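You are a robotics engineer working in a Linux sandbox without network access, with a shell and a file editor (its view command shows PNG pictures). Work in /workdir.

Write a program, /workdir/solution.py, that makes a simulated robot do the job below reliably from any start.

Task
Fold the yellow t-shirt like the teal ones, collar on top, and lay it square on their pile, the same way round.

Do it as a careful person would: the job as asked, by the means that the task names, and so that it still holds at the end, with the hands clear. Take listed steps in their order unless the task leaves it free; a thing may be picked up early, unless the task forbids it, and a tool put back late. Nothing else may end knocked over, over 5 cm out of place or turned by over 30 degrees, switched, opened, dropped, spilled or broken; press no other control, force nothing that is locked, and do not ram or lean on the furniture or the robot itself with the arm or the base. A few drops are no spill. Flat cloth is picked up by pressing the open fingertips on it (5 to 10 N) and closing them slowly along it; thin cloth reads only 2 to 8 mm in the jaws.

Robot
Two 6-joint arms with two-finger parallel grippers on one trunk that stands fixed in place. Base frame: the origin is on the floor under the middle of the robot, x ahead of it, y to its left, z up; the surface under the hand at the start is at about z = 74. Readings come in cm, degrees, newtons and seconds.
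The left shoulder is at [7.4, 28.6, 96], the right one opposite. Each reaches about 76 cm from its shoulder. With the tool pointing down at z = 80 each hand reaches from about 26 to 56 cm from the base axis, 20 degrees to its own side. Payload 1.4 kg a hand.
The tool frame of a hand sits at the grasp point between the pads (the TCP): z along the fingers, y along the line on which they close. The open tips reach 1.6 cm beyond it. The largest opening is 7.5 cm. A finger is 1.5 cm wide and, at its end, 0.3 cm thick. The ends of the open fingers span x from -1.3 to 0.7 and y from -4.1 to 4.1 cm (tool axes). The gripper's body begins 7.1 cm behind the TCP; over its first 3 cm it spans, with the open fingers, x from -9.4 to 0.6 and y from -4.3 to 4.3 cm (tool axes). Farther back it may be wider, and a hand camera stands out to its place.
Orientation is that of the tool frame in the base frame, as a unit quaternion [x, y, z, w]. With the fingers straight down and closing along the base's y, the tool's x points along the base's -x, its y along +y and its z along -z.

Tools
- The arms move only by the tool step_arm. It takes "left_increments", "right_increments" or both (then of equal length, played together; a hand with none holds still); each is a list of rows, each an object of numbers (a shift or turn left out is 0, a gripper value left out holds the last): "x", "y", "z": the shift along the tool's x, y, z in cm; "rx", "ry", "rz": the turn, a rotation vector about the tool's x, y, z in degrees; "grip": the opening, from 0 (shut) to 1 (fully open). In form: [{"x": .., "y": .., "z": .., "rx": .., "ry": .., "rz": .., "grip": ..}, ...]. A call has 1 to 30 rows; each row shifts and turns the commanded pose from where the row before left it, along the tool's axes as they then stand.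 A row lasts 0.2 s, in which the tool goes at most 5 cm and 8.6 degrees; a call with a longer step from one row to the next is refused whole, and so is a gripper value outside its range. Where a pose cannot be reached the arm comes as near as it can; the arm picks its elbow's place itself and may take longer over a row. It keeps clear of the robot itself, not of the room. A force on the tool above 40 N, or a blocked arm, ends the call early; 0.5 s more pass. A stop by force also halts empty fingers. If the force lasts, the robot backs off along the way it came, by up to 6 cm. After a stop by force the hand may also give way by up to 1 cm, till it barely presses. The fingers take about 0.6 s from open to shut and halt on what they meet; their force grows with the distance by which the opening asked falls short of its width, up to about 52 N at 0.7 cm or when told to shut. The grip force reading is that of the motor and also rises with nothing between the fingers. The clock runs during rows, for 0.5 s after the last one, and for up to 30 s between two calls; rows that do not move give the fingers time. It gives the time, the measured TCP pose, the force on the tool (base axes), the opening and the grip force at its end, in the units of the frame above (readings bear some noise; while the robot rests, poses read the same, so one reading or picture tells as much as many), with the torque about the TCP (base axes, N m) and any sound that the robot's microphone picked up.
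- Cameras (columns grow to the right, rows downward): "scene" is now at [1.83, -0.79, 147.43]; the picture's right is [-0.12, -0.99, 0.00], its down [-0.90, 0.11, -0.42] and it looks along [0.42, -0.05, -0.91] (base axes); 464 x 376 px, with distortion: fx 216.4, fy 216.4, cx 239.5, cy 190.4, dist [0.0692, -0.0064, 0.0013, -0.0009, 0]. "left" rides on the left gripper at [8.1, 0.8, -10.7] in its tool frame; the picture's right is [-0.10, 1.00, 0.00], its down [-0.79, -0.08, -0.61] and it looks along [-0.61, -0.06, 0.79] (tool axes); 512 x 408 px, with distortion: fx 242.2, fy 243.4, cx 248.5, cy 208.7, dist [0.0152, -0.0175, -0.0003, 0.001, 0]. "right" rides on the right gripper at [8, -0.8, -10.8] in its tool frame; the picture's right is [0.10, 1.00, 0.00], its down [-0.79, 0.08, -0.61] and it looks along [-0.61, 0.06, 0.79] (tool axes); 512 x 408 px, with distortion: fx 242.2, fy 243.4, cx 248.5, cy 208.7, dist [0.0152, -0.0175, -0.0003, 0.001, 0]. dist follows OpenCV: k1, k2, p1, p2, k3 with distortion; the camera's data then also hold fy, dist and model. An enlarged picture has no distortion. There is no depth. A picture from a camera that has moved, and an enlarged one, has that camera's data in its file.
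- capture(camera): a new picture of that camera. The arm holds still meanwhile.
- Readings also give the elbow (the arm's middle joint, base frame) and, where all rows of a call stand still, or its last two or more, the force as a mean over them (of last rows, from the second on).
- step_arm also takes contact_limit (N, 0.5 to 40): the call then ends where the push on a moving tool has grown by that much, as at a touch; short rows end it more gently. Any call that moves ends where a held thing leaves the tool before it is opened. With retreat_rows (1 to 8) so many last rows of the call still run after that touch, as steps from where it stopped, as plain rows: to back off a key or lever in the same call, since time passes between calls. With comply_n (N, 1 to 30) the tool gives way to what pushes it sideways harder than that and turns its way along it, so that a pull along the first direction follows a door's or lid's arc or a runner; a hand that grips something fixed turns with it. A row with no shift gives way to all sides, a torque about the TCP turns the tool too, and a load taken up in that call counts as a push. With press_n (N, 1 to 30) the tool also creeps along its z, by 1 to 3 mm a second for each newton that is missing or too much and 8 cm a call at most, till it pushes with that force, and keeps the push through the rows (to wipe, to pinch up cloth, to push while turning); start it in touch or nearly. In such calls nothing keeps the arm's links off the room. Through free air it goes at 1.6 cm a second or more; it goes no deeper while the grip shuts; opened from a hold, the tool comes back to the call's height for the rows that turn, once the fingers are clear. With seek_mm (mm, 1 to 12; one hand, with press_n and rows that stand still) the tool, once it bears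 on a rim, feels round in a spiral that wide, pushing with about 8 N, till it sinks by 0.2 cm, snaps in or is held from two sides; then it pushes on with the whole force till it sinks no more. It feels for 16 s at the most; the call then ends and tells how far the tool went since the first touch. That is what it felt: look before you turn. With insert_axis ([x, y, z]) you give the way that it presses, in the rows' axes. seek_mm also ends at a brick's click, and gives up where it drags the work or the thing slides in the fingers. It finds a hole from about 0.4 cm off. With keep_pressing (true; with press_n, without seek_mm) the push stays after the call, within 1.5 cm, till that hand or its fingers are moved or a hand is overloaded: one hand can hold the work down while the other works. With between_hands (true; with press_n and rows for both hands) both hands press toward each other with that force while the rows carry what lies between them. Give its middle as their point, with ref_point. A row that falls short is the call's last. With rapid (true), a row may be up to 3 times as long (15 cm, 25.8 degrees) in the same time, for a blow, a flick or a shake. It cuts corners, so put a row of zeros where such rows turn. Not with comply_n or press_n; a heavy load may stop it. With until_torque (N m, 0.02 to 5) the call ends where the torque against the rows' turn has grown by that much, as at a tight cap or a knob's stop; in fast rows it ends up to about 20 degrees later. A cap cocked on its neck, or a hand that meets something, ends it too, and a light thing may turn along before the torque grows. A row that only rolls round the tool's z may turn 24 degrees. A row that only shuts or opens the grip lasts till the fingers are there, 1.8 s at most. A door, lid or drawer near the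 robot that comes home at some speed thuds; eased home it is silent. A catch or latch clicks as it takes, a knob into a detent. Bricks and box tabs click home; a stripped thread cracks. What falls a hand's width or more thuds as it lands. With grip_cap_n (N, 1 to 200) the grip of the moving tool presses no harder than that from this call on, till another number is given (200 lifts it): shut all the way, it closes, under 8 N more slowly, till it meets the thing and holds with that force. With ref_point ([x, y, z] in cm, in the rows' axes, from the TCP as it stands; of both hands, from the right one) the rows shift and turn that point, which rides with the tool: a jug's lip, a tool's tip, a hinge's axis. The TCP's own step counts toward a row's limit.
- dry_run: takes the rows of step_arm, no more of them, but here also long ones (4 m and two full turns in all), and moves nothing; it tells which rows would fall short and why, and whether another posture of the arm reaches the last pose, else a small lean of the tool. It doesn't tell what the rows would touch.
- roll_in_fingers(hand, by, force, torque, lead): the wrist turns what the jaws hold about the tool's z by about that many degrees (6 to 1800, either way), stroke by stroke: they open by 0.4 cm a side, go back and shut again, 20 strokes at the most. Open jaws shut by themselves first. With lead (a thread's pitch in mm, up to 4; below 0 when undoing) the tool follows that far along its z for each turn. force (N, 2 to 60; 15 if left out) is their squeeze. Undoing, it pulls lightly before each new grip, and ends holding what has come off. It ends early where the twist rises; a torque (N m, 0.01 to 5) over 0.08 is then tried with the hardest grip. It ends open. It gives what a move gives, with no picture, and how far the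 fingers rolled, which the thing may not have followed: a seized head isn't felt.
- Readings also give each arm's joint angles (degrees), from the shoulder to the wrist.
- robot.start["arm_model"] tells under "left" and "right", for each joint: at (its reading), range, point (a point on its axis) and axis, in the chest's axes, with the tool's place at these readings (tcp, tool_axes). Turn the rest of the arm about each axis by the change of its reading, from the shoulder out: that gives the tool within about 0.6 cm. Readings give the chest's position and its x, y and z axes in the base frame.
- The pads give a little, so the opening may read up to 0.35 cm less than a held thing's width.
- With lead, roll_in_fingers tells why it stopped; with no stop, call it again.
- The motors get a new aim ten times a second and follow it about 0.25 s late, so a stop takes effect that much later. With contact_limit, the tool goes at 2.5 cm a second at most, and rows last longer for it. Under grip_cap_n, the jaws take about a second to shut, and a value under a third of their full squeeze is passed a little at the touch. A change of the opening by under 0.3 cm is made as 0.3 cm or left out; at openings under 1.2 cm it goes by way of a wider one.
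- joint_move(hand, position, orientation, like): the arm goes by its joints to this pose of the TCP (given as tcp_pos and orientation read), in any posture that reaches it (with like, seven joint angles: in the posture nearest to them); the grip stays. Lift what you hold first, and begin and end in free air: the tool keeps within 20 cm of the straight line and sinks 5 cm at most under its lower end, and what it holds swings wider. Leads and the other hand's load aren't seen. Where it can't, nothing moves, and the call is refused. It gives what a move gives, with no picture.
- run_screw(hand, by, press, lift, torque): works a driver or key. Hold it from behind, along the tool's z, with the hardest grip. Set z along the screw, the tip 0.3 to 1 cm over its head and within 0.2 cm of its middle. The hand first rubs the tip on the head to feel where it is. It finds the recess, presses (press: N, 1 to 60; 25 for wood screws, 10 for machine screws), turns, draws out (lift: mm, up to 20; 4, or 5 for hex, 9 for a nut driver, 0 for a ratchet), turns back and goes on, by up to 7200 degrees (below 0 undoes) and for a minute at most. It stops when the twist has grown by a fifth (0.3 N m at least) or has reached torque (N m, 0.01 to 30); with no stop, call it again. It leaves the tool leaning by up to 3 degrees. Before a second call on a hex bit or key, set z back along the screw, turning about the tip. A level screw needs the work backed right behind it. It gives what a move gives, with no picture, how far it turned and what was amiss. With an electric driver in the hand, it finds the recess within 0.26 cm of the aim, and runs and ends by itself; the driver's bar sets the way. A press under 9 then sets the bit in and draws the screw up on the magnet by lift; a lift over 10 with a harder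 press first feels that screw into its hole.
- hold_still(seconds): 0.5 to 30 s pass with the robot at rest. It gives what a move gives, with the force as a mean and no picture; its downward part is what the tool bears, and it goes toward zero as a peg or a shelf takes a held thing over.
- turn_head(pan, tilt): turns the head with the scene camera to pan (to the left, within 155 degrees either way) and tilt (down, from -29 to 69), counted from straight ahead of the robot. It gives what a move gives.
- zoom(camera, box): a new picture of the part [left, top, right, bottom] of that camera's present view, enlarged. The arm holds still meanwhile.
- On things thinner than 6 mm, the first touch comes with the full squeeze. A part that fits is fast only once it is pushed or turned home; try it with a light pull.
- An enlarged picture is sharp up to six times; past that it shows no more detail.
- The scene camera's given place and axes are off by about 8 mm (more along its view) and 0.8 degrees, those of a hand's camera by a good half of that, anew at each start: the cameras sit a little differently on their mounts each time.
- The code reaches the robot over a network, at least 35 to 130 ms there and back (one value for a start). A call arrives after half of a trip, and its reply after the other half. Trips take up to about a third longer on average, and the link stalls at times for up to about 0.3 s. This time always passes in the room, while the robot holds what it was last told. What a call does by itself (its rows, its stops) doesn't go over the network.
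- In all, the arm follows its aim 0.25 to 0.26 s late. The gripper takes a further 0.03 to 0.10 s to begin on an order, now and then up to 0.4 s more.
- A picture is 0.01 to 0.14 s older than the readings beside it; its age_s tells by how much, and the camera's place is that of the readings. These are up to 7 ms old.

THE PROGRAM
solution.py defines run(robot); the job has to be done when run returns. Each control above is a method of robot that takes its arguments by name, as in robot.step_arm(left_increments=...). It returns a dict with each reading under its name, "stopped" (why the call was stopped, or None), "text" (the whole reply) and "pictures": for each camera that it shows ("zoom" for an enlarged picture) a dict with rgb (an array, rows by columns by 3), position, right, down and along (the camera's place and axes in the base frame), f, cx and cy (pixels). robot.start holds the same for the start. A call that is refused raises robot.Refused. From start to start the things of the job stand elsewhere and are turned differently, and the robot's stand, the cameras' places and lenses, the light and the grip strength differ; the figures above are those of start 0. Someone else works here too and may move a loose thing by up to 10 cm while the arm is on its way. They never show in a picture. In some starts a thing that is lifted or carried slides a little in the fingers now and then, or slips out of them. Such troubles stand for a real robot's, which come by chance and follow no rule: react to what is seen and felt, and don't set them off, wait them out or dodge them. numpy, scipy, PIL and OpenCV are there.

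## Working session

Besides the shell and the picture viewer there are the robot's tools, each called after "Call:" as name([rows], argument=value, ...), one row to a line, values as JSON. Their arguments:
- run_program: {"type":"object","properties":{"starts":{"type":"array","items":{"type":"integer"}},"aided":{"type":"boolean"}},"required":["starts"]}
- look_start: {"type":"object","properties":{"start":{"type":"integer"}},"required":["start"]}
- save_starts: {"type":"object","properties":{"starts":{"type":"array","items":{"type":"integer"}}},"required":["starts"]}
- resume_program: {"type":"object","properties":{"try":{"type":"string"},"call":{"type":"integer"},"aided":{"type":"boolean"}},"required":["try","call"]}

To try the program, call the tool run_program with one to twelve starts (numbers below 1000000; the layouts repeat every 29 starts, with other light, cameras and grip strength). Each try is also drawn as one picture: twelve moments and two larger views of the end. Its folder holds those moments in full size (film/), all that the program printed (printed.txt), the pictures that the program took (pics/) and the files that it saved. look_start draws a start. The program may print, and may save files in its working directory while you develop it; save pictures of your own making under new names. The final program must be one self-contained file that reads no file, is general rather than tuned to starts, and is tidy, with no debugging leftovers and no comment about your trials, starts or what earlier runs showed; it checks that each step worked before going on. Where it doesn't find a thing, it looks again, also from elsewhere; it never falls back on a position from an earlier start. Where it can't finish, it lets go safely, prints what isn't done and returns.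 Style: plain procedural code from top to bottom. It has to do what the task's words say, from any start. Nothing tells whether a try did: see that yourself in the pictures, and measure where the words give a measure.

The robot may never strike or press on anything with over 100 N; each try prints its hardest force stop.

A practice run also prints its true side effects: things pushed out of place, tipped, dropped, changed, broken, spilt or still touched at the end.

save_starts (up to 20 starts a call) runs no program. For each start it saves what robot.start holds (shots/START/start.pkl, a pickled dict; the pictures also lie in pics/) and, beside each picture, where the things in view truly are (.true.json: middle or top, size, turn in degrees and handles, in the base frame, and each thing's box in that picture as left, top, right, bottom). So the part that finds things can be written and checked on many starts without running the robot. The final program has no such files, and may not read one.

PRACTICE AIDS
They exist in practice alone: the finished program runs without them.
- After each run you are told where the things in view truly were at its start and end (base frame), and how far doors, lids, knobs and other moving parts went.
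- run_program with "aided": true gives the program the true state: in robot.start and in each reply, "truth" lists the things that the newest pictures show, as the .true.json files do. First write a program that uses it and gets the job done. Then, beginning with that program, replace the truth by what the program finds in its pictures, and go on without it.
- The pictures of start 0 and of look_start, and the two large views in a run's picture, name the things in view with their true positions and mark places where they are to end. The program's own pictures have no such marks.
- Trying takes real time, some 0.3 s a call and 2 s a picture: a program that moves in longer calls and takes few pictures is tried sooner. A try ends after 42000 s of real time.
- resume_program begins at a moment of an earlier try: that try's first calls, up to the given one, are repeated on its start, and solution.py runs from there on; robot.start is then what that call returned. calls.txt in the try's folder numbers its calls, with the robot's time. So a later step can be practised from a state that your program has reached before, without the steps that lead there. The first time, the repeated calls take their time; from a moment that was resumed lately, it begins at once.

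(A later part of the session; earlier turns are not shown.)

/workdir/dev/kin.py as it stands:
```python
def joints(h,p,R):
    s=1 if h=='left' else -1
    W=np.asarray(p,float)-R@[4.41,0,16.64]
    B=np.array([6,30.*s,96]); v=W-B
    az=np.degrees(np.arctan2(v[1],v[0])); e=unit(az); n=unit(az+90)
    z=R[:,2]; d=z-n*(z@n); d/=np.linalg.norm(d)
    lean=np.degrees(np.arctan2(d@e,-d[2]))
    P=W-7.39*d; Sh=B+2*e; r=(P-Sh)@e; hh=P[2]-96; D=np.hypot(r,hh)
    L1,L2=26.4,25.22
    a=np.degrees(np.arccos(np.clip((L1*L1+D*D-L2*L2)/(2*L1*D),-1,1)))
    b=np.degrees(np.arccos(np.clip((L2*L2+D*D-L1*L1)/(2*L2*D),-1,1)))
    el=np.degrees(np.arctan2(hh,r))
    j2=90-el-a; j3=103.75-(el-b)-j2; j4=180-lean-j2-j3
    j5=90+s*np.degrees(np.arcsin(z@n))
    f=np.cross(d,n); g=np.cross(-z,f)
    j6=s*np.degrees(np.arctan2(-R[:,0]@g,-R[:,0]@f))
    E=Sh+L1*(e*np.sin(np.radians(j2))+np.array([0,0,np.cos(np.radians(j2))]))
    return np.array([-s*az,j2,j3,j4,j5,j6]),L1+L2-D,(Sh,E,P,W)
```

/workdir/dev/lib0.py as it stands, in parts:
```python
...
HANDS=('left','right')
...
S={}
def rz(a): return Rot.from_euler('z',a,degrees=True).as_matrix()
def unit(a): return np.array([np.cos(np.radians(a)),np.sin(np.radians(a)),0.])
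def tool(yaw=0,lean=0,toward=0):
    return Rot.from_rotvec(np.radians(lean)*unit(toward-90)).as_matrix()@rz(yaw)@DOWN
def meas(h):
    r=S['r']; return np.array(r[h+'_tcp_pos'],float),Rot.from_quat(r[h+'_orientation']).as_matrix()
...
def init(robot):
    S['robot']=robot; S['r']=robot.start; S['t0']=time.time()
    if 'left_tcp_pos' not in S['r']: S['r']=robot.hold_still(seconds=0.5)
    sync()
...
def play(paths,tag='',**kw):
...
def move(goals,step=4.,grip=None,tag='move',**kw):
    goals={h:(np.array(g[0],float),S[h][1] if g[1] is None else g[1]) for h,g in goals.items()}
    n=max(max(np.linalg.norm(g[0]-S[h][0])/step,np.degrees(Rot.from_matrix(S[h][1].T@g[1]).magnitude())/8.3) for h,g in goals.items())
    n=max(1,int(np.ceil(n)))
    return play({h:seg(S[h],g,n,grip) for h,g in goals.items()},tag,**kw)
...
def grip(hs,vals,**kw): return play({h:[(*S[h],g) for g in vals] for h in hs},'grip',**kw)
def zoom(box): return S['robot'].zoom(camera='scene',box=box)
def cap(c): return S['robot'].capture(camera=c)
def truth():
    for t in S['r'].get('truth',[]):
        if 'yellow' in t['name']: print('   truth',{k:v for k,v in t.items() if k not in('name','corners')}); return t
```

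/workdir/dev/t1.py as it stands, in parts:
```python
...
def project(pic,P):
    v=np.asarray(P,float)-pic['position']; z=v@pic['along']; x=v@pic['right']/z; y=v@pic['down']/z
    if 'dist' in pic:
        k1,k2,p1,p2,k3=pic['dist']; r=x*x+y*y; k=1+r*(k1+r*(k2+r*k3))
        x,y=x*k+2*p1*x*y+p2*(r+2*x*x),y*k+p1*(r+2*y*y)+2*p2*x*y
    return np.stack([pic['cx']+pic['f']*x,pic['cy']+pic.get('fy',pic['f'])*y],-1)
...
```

View /workdir/pics/a.png

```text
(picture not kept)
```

```bash
cd /workdir && cat > dev/vis0.py <<'E'
import json,glob
def project(pic,P):
    v=np.asarray(P,float)-pic['position']; z=np.maximum(v@pic['along'],1e-3); x=v@pic['right']/z; y=v@pic['down']/z
    if 'dist' in pic:
        k1,k2,p1,p2,k3=pic['dist']; r=np.minimum(x*x+y*y,3); k=1+r*(k1+r*(k2+r*k3))
        x,y=x*k+2*p1*x*y+p2*(r+2*x*x),y*k+p1*(r+2*y*y)+2*p2*x*y
    return np.stack([pic['cx']+pic['f']*x,pic['cy']+pic.get('fy',pic['f'])*y],-1)
def ray(pic,uv):
    K=np.array([[pic['f'],0,pic['cx']],[0,pic.get('fy',pic['f']),pic['cy']],[0,0,1]])
    n=cv2.undistortPoints(np.array(uv,float).reshape(-1,1,2),K,np.array(pic.get('dist',np.zeros(5)))).reshape(-1,2)
    return n[:,:1]*pic['right']+n[:,1:]*pic['down']+pic['along']
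def onz(pic,uv,z):
    d=ray(pic,uv); return pic['position']+d*((z-pic['position'][2])/d[:,2:])
def load(p):
    d={k:(np.array(v) if isinstance(v,list) else v) for k,v in json.load(open(p.replace('.png','.json'))).items()}
    d['rgb']=cv2.imread(p)[...,::-1].copy(); return d
def top(pic,x0,x1,y0,y1,z=74.3,s=10,grid=5):
    X,Y=np.meshgrid(x1-np.arange(int((x1-x0)*s))/s,y1-np.arange(int((y1-y0)*s))/s,indexing='ij')
    uv=project(pic,np.stack([X,Y,X*0+z],-1)).astype('f4')
    im=cv2.remap(pic['rgb'],uv[...,0],uv[...,1],cv2.INTER_CUBIC)
    if grid:
        for x in range(int(np.ceil(x0/grid))*grid,int(x1)+1,grid):
            r=min(int((x1-x)*s),im.shape[0]-1); im[r,::4]=(0,0,255); cv2.putText(im,str(x),(0,r),0,.35,(255,0,0))
        for y in range(int(np.ceil(y0/grid))*grid,int(y1)+1,grid):
            c=min(int((y1-y)*s),im.shape[1]-1); im[::4,c]=(0,0,255); cv2.putText(im,str(y),(c,10),0,.35,(255,0,0))
    return im
E
cat > dev/t2.py <<'E'
exec(open('dev/lib0.py').read()); exec(open('dev/vis0.py').read())
p=load('runs/004_start0/pics/004_zoom.png')
pts=np.array([[70,1113],[155,1213],[208,1187],[230,1013],[337,953],[405,963],[475,937],[590,968],[766,1020],[724,1133],[666,1122],[742,1450],[233,1505]],float); pts[:,1]-=816
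P=onz(p,pts/2,74.3); a=3.1
print(((P-[18.2,-3.1,0])@rz(a))[:,:2].round(1))
p=load('runs/004_start0/pics/003_right.png'); print(p['position'])
for x in (15,15.5,16):
    d=ray(p,[[265,80],[511,115],[262,67],[274,0]]); print(x,(p['position']+d*((x-p['position'][0])/d[:,:1])).round(1))
p=load('runs/005_start0/pics/022_left.png')
d=ray(p,np.array([[0,140],[0,200],[140,165],[140,185]])*512/480); print((p['position']+d*((15.7-p['position'][0])/d[:,:1])).round(1))
ims=[top(load(f),10,70,-40,30) for f in ['runs/004_start0/pics/004_zoom.png','shots/0/pics/000_right.png','shots/0/pics/000_left.png','runs/005_start0/pics/007_right.png']]
for im in ims:
    for x,y in [[19.0, -18.1], [17.4, 11.9], [47.5, 21.5], [50.0, -24.4],[56.7,-1]]: cv2.circle(im,(int((30-y)*10),int((70-x)*10)),3,(255,0,255),-1)
cv2.imwrite('pics/a.png',np.vstack([np.hstack(ims[:2]),np.hstack(ims[2:])])[...,::-1])
E
python3 dev/t2.py
```

```text
[[ 30.5  25. ]
 [ 22.1  19.9]
 [ 23.4  16.4]
 [ 36.6  13.9]
 [ 40.3   6.1]
 [ 38.6   1.4]
 [ 40.   -3.8]
 [ 35.9 -11.3]
 [ 29.5 -22.3]
 [ 21.4 -17.3]
 [ 22.9 -13.8]
 [  0.5 -13.2]
 [  2.6  16.5]]
[ 14.08 -44.84 103.02]
15 [[ 15.  -44.4  97.5]
 [ 15.  -39.6  98.2]
 [ 15.  -44.4  95.7]
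 [ 15.  -46.  118.6]]
15.5 [[ 15.5 -44.2  94.5]
 [ 15.5 -36.8  95.6]
 [ 15.5 -44.2  91.7]
 [ 15.5 -46.6 127.1]]
16 [[ 16.  -44.   91.5]
 [ 16.  -34.   93. ]
 [ 16.  -43.9  87.8]
 [ 16.  -47.2 135.6]]
[[ 15.7  16.   75.8]
 [ 15.7  16.2  82.1]
 [ 15.7 -16.3  72.9]
 [ 15.7 -15.6  77.9]]
```

View /workdir/pics/a.png

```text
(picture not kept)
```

```bash
cd /workdir && cat > dev/lib1.py <<'E'
TIP=np.array([-.3,0,1.6])
def at(tip,R): return (np.array(tip,float)-R@TIP,R)
def tipof(pose): return pose[0]+pose[1]@TIP
def view(c,half=25):
    pic=S['scene']; P=np.array([[c[0]+a,c[1]+b,75] for a in(-half,half) for b in(-half,half)]); uv=project(pic,P)
    lo=np.maximum(uv.min(0),0); hi=np.minimum(uv.max(0),[464,376])
    return zoom([int(lo[0]),int(lo[1]),int(hi[0]),int(hi[1])])['pictures']['zoom']
def rows_of(h,path):
    p,R=S[h]; rows=[]
    for q,Q,*g in path:
        d=R.T@(q-p); w=np.degrees(Rot.from_matrix(R.T@Q).as_rotvec())
        rows.append(dict(zip(('x','y','z','rx','ry','rz'),map(float,[*d,*w])))); p,R=q,Q
    return rows
def dry(paths,tag=''):
    print('dry',tag,S['robot'].dry_run(**{h+'_increments':rows_of(h,p) for h,p in paths.items()})['text'])
def pinch(hs,opening,creep,force=7,still=5):
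    grip(hs,[None]*still,press_n=force)
    for h in hs: cap(h)
    n=int(round(opening/.5))
    play({h:[(S[h][0]+creep[h]*(i/n),S[h][1],opening*(1-i/n)/7.5) for i in range(1,n+1)]+[(S[h][0]+creep[h],S[h][1],0)] for h in hs},'close',press_n=force)
    for h in hs:
        p,R=S[h]; S[h]=(p+R[:,2]*((meas(h)[0]-p)@R[:,2]+.5),R); cap(h)
def slerp(A,B,t): return A@Rot.from_rotvec(Rot.from_matrix(A.T@B).as_rotvec()*t).as_matrix()
def arc(h,end,R1,height,n):
    a=tipof(S[h]); R0=S[h][1]; out=[]
    for t in np.arange(1,n+1)/n:
        s=.35*t+.65*(1-np.cos(np.pi*t))/2
        p=a+(end-a)*s; p[2]=a[2]+(end[2]-a[2])*t**3+height*np.sin(np.pi*t)
        out.append((*at(p,slerp(R0,R1,t)),None))
    return out
E
cat > dev/e2.py <<'E'
def plan(o,ang,s,var):
    F=lambda u,v,z: np.array([o[0],o[1],z])+unit(ang)*u+unit(ang+90)*v*s
    T=lambda yaw,lean=0,tw=0: tool(ang+s*yaw,lean,ang+s*tw)
    far,near=('left','right') if s>0 else ('right','left')
    op=[3,3,4][var]
    bite=[2.2,1.5,2.5][var]
    c=np.array([28.0,22.5]); nrm=np.array([.53,-.85])
    g=c+nrm*(bite-op/2)
    P={far:dict(tip=F(*g,75),R=T(32),creep=(F(*nrm,0)-F(0,0,0))*op/2,end=F(g[0]+.53*op/2,18.7-(g[1]-.85*op/2)+.8,75.8),R1=T(32,32,0),H=9.5)}
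    if var==0: P[near]=dict(tip=F(1.2,13.8,75),R=T(90),creep=unit(ang)*op/2,end=F(2.7,5.5,75.6),R1=T(90,35,90),H=4.5)
    if var==1: P[near]=dict(tip=F(1.3,13.9,75),R=T(50),creep=unit(ang-s*40)*op/2,end=F(2.5,6.2,75.6),R1=T(60,35,90),H=4)
    if var==2: P[near]=dict(tip=F(3.5,14.5,75),R=T(150,10,180),creep=unit(ang-s*120)*op/2,end=F(2.5,6.2,75.6),R1=T(140,45,105),H=4)
    return P,op
def sidefold(o,ang,s,var):
    P,op=plan(o,ang,s,var)
    move({h:at(q['tip']-q['R'][:,2]*.3,q['R']) for h,q in P.items()},grip=op/7.5)
    pinch(HANDS,op,{h:q['creep'] for h,q in P.items()})
    paths={h:arc(h,q['end'],q['R1'],q['H'],14) for h,q in P.items()}
    dry(paths)
    play(paths,'arc')
    cap('left');cap('right'); view(o+unit(ang)[:2]*20)
    d=unit(ang-s*90); up=np.array([0,0,1.])
    play({h:[(S[h][0]+d*a+up*b,S[h][1],g) for a,b,g in((0,0,.25),(.8,0,None),(1.6,0,None),(2.4,.3,None),(3,1.5,None),(3,4,None),(3,7,None))] for h in HANDS},'release')
    cap('left');cap('right')
def run(robot):
    init(robot); S['scene']=robot.start['pictures']['scene']
    t=truth(); c=np.array(t['own_corners'])[:,:2]; o=(c[0]+c[1])/2; u=np.array(t['neck'][:2])-o; ang=np.degrees(np.arctan2(u[1],u[0]))
    var={42.2:0,42.5:1,43.2:2}[t['centre'][0]]
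    move({'left':([42,22,88],tool(15)),'right':([30,-8,88],tool(45))})
    sidefold(o,ang,1,var)
    move({'left':([38,30,88],tool(0)),'right':([35,-25,88],tool(45))},step=4.9)
    view(o+[20,0]); truth()
E
cat > dev/mk.sh <<'E'
cat dev/lib0.py dev/kin.py dev/vis0.py dev/lib1.py "$@" > solution.py
E
sh dev/mk.sh dev/e2.py; python3 - <<'E'
exec(open('solution.py').read())
for var,(o,a) in enumerate([((21.6,-2.1),-.6),((22,.1),-1.9),((22.6,.2),.7)]):
    P,op=plan(o,a,1,var)
    for h,q in P.items():
        for pose in (at(q['tip'],q['R']),at(q['end'],q['R1']),at(q['end']+[0,-3,7],q['R1'])):
            j,m,pts=joints(h,*pose); print(var,h,j.round(),round(m,1),pts[2].round(),pts[3].round())
E
```

```text
0 left [10. 60. 64. 56. 90. 41.] 5.0 [ 54.  22. 101.] [54. 22. 93.]
0 left [ 39.  55.  76.  23. 109.  66.] 7.4 [ 42.   1. 100.] [44. -1. 93.]
0 left [ 42.  54.  61.  40. 111.  69.] 4.3 [ 42.  -2. 107.] [ 44.  -4. 100.]
0 right [ 70.  61.  62.  57.  90. -20.] 4.5 [ 23.  16. 101.] [23. 16. 93.]
0 right [ 55.  26. 132.  -8.  71. -29.] 25.1 [22. -7. 99.] [24. -4. 93.]
0 right [ 52.   9. 133.   9.  70. -32.] 25.5 [ 22. -10. 106.] [ 24.  -7. 100.]
1 left [ 7. 60. 63. 57. 90. 38.] 4.7 [ 54.  24. 101.] [54. 24. 93.]
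1 left [ 38.  53.  79.  21. 108.  64.] 8.2 [ 41.   2. 100.] [44. -0. 93.]
1 left [ 41.  52.  65.  38. 110.  67.] 5.1 [ 42.  -1. 107.] [ 44.  -3. 100.]
1 right [66. 69. 47. 65. 90. 18.] 2.1 [ 27.  17. 101.] [27. 17. 93.]
1 right [ 54.  31. 124.  -5.  71.   1.] 22.0 [24. -4. 99.] [27. -1. 93.]
1 right [ 51.  16. 125.   9.  70.  -1.] 22.6 [ 24.  -7. 106.] [ 27.  -4. 100.]
2 left [ 6. 59. 65. 56. 90. 39.] 5.1 [ 54.  25. 101.] [54. 25. 93.]
2 left [ 36.  53.  80.  20. 108.  64.] 8.5 [ 43.   4. 100.] [45.  2. 93.]
2 left [ 39.  51.  67.  37. 110.  67.] 5.5 [ 43.   1. 107.] [ 45.  -1. 100.]
2 right [ 67.  68.  47.  69.  81. -84.] 2.1 [ 26.  17. 101.] [26. 17. 94.]
2 right [ 53.  30. 132. -13.  56. -78.] 25.1 [23. -7. 97.] [26. -4. 91.]
2 right [ 49.  13. 134.   4.  54. -82.] 25.8 [ 23. -10. 104.] [26. -7. 98.]
```

Call:
run_program(starts=[12,19,27], aided=true)

```text
start 12: the program ran to its end; ended at 16 s after 18 calls; force stops 0; side effects: none; picture: runs/006_start12/film.png
truly, at the start (base frame, cm): yellow t-shirt middle [42.2, -2.3, 74.2], its own corners (two of the hem, then the upper outer ends) [[21.5, -17.2, 74.2], [21.8, 13.0, 74.2], [52.5, 20.6, 74.3], [52.0, -25.5, 74.3]], the middle of its top edge [60.2, -2.5, 74.2], 100% lying open; folded teal t-shirt middle [32.2, -47.7, 77.0], turned -86.0 degrees; folded teal t-shirt middle [31.6, -47.3, 75.0], turned -89.0 degrees
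truly, at the end (base frame, cm): yellow t-shirt middle [42.0, -5.5, 74.5], its own corners (two of the hem, then the upper outer ends) [[22.3, -18.3, 74.2], [23.9, 3.8, 75.6], [52.2, -7.1, 76.2], [52.2, -25.1, 74.2]], the middle of its top edge [59.6, -1.9, 74.2], 76% lying open; folded teal t-shirt middle [32.2, -47.7, 77.0], turned -86.0 degrees; folded teal t-shirt middle [31.6, -47.3, 75.0], turned -89.0 degrees
   truth {'centre': [42.2, -2.3, 74.2], 'top_z': 74.8, 'own_corners': [[21.5, -17.2, 74.2], [21.8, 13.0, 74.2], [52.5, 20.6, 74.3], [52.0, -25.5, 74.3]], 'lies_open': 1.0, 'neck': [60.2, -2.5, 74.2]}
    5   1.8 move l [41.94 22.11 88.14] err [-0.06  0.11  0.14] 0.2deg F [-2.5, 0.6, 0.5] gap 7.5 0.1 
    5   1.8 move r [30.03 -7.84 87.92] err [ 0.03  0.16 -0.08] 0.3deg F [-2.4, -1.6, -0.6] gap 7.5 0.1 
   13   3.8 move l [50.02 19.22 76.97] err [ 0.03 -0.13  0.07] 0.3deg F [-1.1, 0.3, -0.8] gap 2.96 0.1 
   13   3.8 move r [22.69 11.38 76.98] err [-0.3  -0.01  0.08] 0.2deg F [1.6, 2.6, -0.9] gap 3.02 0.0 
   33   5.3 grip l [50.05 19.22 75.75] err [ 0.06 -0.13 -1.15] 0.3deg F [-1.0, 0.7, 4.7] gap 2.94 0.0 
   33   5.3 grip r [22.75 11.32 76.09] err [-0.24 -0.07 -0.81] 0.2deg F [0.4, -0.8, 6.9] gap 3.0 0.0 
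   80   7.4 close l [50.41 18.08 75.7 ] err [-0.36  0.01 -1.2 ] 0.9deg F [-2.0, 3.0, 7.5] gap 0.4 15.7 
   80   7.4 close r [23.8  11.04 76.04] err [-0.69 -0.33 -0.86] 0.8deg F [-3.4, -1.9, 6.2] gap 0.48 10.2 
dry  every row is in reach
  173  11.2 arc l [49.69 -3.9  77.09] err [-0.05 -0.22  0.07] 0.4deg F [0.5, 0.1, 0.5] gap 0.4 15.8 
  173  11.2 arc r [24.32  2.42 76.84] err [-0.07  0.21  0.1 ] 1.1deg F [-0.3, 0.9, 3.7] gap 0.48 10.4 
  221  14.0 release l [49.54 -6.62 83.45] err [-0.17  0.06 -0.57] 0.2deg F [-0.9, 1.3, -0.5] gap 1.92 0.1 
  221  14.0 release r [24.16 -0.85 83.4 ] err [-0.2  -0.06 -0.34] 0.2deg F [-0.5, 0.4, -1.0] gap 1.88 0.0 
  240  16.3 move l [38.05 29.63 88.03] err [ 0.05 -0.37  0.03] 0.3deg F [-1.1, -0.2, -1.2] gap 1.92 0.1 
  240  16.3 move r [ 34.9  -25.14  87.84] err [-0.1  -0.14 -0.16] 0.3deg F [-3.4, 0.1, 0.9] gap 1.88 0.0 
   truth {'centre': [42.0, -5.5, 74.5], 'top_z': 77.2, 'own_corners': [[22.3, -18.3, 74.2], [23.9, 3.8, 75.6], [52.2, -7.1, 76.2], [52.2, -25.1, 74.2]], 'lies_open': 0.76, 'neck': [59.6, -1.9, 74.2]}

start 19: the program ran to its end; ended at 16 s after 18 calls; force stops 0; side effects: none; picture: runs/006_start19/film.png
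truly, at the start (base frame, cm): yellow t-shirt middle [42.5, -0.5, 74.2], its own corners (two of the hem, then the upper outer ends) [[21.5, -14.9, 74.2], [22.5, 15.2, 74.2], [53.4, 22.1, 74.3], [51.8, -23.9, 74.3]], the middle of its top edge [60.5, -1.1, 74.2], 100% lying open; folded teal t-shirt middle [39.1, -49.9, 77.0], turned -77.0 degrees; folded teal t-shirt middle [38.4, -49.2, 75.0], turned -80.0 degrees
truly, at the end (base frame, cm): yellow t-shirt middle [42.1, -2.6, 74.5], its own corners (two of the hem, then the upper outer ends) [[21.2, -14.4, 74.2], [23.8, 4.8, 76.1], [52.4, -2.1, 76.0], [51.8, -22.9, 74.2]], the middle of its top edge [59.9, -1.6, 74.2], 80% lying open; folded teal t-shirt middle [39.1, -49.9, 77.0], turned -77.0 degrees; folded teal t-shirt middle [38.4, -49.2, 75.0], turned -80.0 degrees
   truth {'centre': [42.5, -0.5, 74.2], 'top_z': 74.8, 'own_corners': [[21.5, -14.9, 74.2], [22.5, 15.2, 74.2], [53.4, 22.1, 74.3], [51.8, -23.9, 74.3]], 'lies_open': 1.0, 'neck': [60.5, -1.1, 74.2]}
    5   2.0 move l [41.93 22.03 87.95] err [-0.07  0.03 -0.05] 0.5deg F [-2.7, 0.2, 0.1] gap 7.5 0.0 
    5   2.0 move r [29.9  -7.96 88.06] err [-0.1   0.04  0.06] 0.4deg F [-1.6, -1.3, -0.3] gap 7.5 0.1 
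   11   4.1 move l [50.51 21.66 76.92] err [0.05 0.08 0.02] 0.5deg F [-3.9, 0.0, 1.0] gap 2.96 0.1 
   11   4.1 move r [23.62 13.79 76.94] err [0.07 0.01 0.04] 0.3deg F [-1.5, -4.0, -0.2] gap 3.04 0.0 
   33   5.7 grip l [50.47 21.65 75.71] err [ 0.01  0.07 -1.19] 0.3deg F [1.4, 0.1, 6.6] gap 2.96 0.1 
   33   5.7 grip r [23.55 13.84 75.91] err [-0.    0.06 -0.99] 0.1deg F [1.3, 2.5, 9.1] gap 3.04 0.1 
   80   7.8 close l [50.73 20.59 75.63] err [-0.48  0.31 -1.27] 1.2deg F [-2.7, 2.8, 7.7] gap 0.15 53.6 
   80   7.8 close r [24.27 13.14 75.91] err [-0.4   0.36 -0.99] 1.1deg F [-0.5, 2.8, 8.4] gap 0.3 9.1 
dry  every row is in reach
  163  11.4 arc l [49.77 -2.42 77.02] err [ 0.11  0.21 -0.  ] 0.1deg F [1.2, -0.9, 2.2] gap 0.15 53.7 
  163  11.4 arc r [24.52  5.28 76.71] err [ 0.01  0.14 -0.05] 0.1deg F [0.0, 0.5, 0.2] gap 0.3 9.2 
  209  13.8 release l [49.59 -5.49 83.73] err [ 0.03  0.14 -0.29] 0.3deg F [0.4, 1.4, -0.8] gap 1.86 0.0 
  209  13.8 release r [24.41  2.2  83.56] err [-0.01  0.06 -0.2 ] 0.3deg F [-0.3, 0.9, -0.6] gap 1.92 0.1 
  218  16.1 move l [37.88 30.02 87.79] err [-0.12  0.02 -0.21] 0.1deg F [0.0, 0.3, -0.4] gap 1.86 0.0 
  218  16.1 move r [ 35.08 -24.92  87.93] err [ 0.08  0.08 -0.07] 0.3deg F [-2.0, -0.8, 0.9] gap 1.92 0.0 
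   truth {'centre': [42.1, -2.6, 74.5], 'top_z': 76.9, 'own_corners': [[21.2, -14.4, 74.2], [23.8, 4.8, 76.1], [52.4, -2.1, 76.0], [51.8, -22.9, 74.2]], 'lies_open': 0.8, 'neck': [59.9, -1.6, 74.2]}

start 27: the program ran to its end; ended at 16 s after 18 calls; force stops 0; side effects: none; picture: runs/006_start27/film.png
truly, at the start (base frame, cm): yellow t-shirt middle [43.2, 0.5, 74.2], its own corners (two of the hem, then the upper outer ends) [[22.8, -14.8, 74.2], [22.5, 15.3, 74.2], [53.1, 23.6, 74.3], [53.5, -22.4, 74.3]], the middle of its top edge [61.2, 0.7, 74.2], 100% lying open
truly, at the end (base frame, cm): yellow t-shirt middle [42.3, 1.4, 74.2], its own corners (two of the hem, then the upper outer ends) [[22.3, -13.9, 74.2], [22.2, 15.6, 74.8], [50.9, 24.0, 74.4], [53.2, -21.3, 74.2]], the middle of its top edge [60.1, 2.0, 74.2], 100% lying open; folded teal t-shirt middle [40.6, -44.7, 77.0], turned -52.0 degrees; folded teal t-shirt middle [39.6, -45.3, 75.0], turned -55.0 degrees
   truth {'centre': [43.2, 0.5, 74.2], 'top_z': 74.8, 'own_corners': [[22.8, -14.8, 74.2], [22.5, 15.3, 74.2], [53.1, 23.6, 74.3], [53.5, -22.4, 74.3]], 'lies_open': 1.0, 'neck': [61.2, 0.7, 74.2]}
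    5   1.8 move l [41.92 22.08 88.16] err [-0.08  0.08  0.16] 0.3deg F [0.6, -0.2, 0.3] gap 7.5 0.0 
    5   1.8 move r [29.93 -8.07 87.98] err [-0.07 -0.07 -0.02] 0.3deg F [-0.5, 0.1, 0.9] gap 7.5 0.0 
   17   5.0 move l [50.45 22.5  77.1 ] err [0.05 0.01 0.2 ] 0.2deg F [-1.1, 0.5, 0.9] gap 4.0 0.1 
   17   5.0 move r [26.71 14.58 76.8 ] err [ 0.14 -0.07 -0.03] 0.4deg F [-1.0, -2.5, 0.5] gap 4.0 0.1 
   38   6.5 grip l [50.49 22.48 75.78] err [ 0.09 -0.01 -1.12] 0.3deg F [2.9, 0.2, 4.7] gap 3.98 0.0 
   38   6.5 grip r [26.63 14.59 76.39] err [ 0.06 -0.06 -0.44] 0.7deg F [1.5, 2.6, 7.8] gap 3.98 0.1 
   94   9.0 close l [51.06 20.92 75.67] err [-0.42  0.12 -1.23] 1.1deg F [-2.8, 0.9, 8.2] gap 0.26 55.9 
   94   9.0 close r [26.13 13.73 76.22] err [ 0.54  0.83 -0.61] 2.4deg F [1.1, 1.2, 7.6] gap 0.12 56.1 
dry  every row is in reach
  146  10.7 arc l [51.4  16.53 81.93] err [ 0.48 16.98  4.91] 23.9deg F [-1.5, -0.3, -0.9] gap 0.26 56.0 stopped in row 4 (right hand): the held thing left the tool; the commanded pose is now the measured one
  146  10.7 arc r [25.55 11.28 78.52] err [-0.05  6.01  1.96] 32.5deg F [0.7, 2.1, -1.2] gap 0.0 43.5 stopped in row 4 (right hand): the held thing left the tool; the commanded pose is now the measured one
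     > stopped in row 4 (right hand): the held thing left the tool; the commanded pose is now the measured one
  172  13.1 release l [51.46 13.43 88.87] err [ 0.02 -0.1  -0.06] 0.3deg F [-2.4, 0.9, -1.2] gap 1.86 0.0 
  172  13.1 release r [25.59  8.18 85.36] err [ 0.   -0.1  -0.16] 0.2deg F [0.9, 0.6, -0.5] gap 1.9 0.0 
  181  16.4 move l [37.92 29.83 87.97] err [-0.08 -0.17 -0.03] 0.4deg F [1.6, -0.3, 0.6] gap 1.86 0.0 
  181  16.4 move r [ 35.08 -24.99  87.97] err [ 0.08  0.01 -0.03] 0.3deg F [-1.2, -0.9, -1.0] gap 1.9 0.0 
   truth {'centre': [42.3, 1.4, 74.2], 'top_z': 75.3, 'own_corners': [[22.3, -13.9, 74.2], [22.2, 15.6, 74.8], [50.9, 24.0, 74.4], [53.2, -21.3, 74.2]], 'lies_open': 1.0, 'neck': [60.1, 2.0, 74.2]}
```

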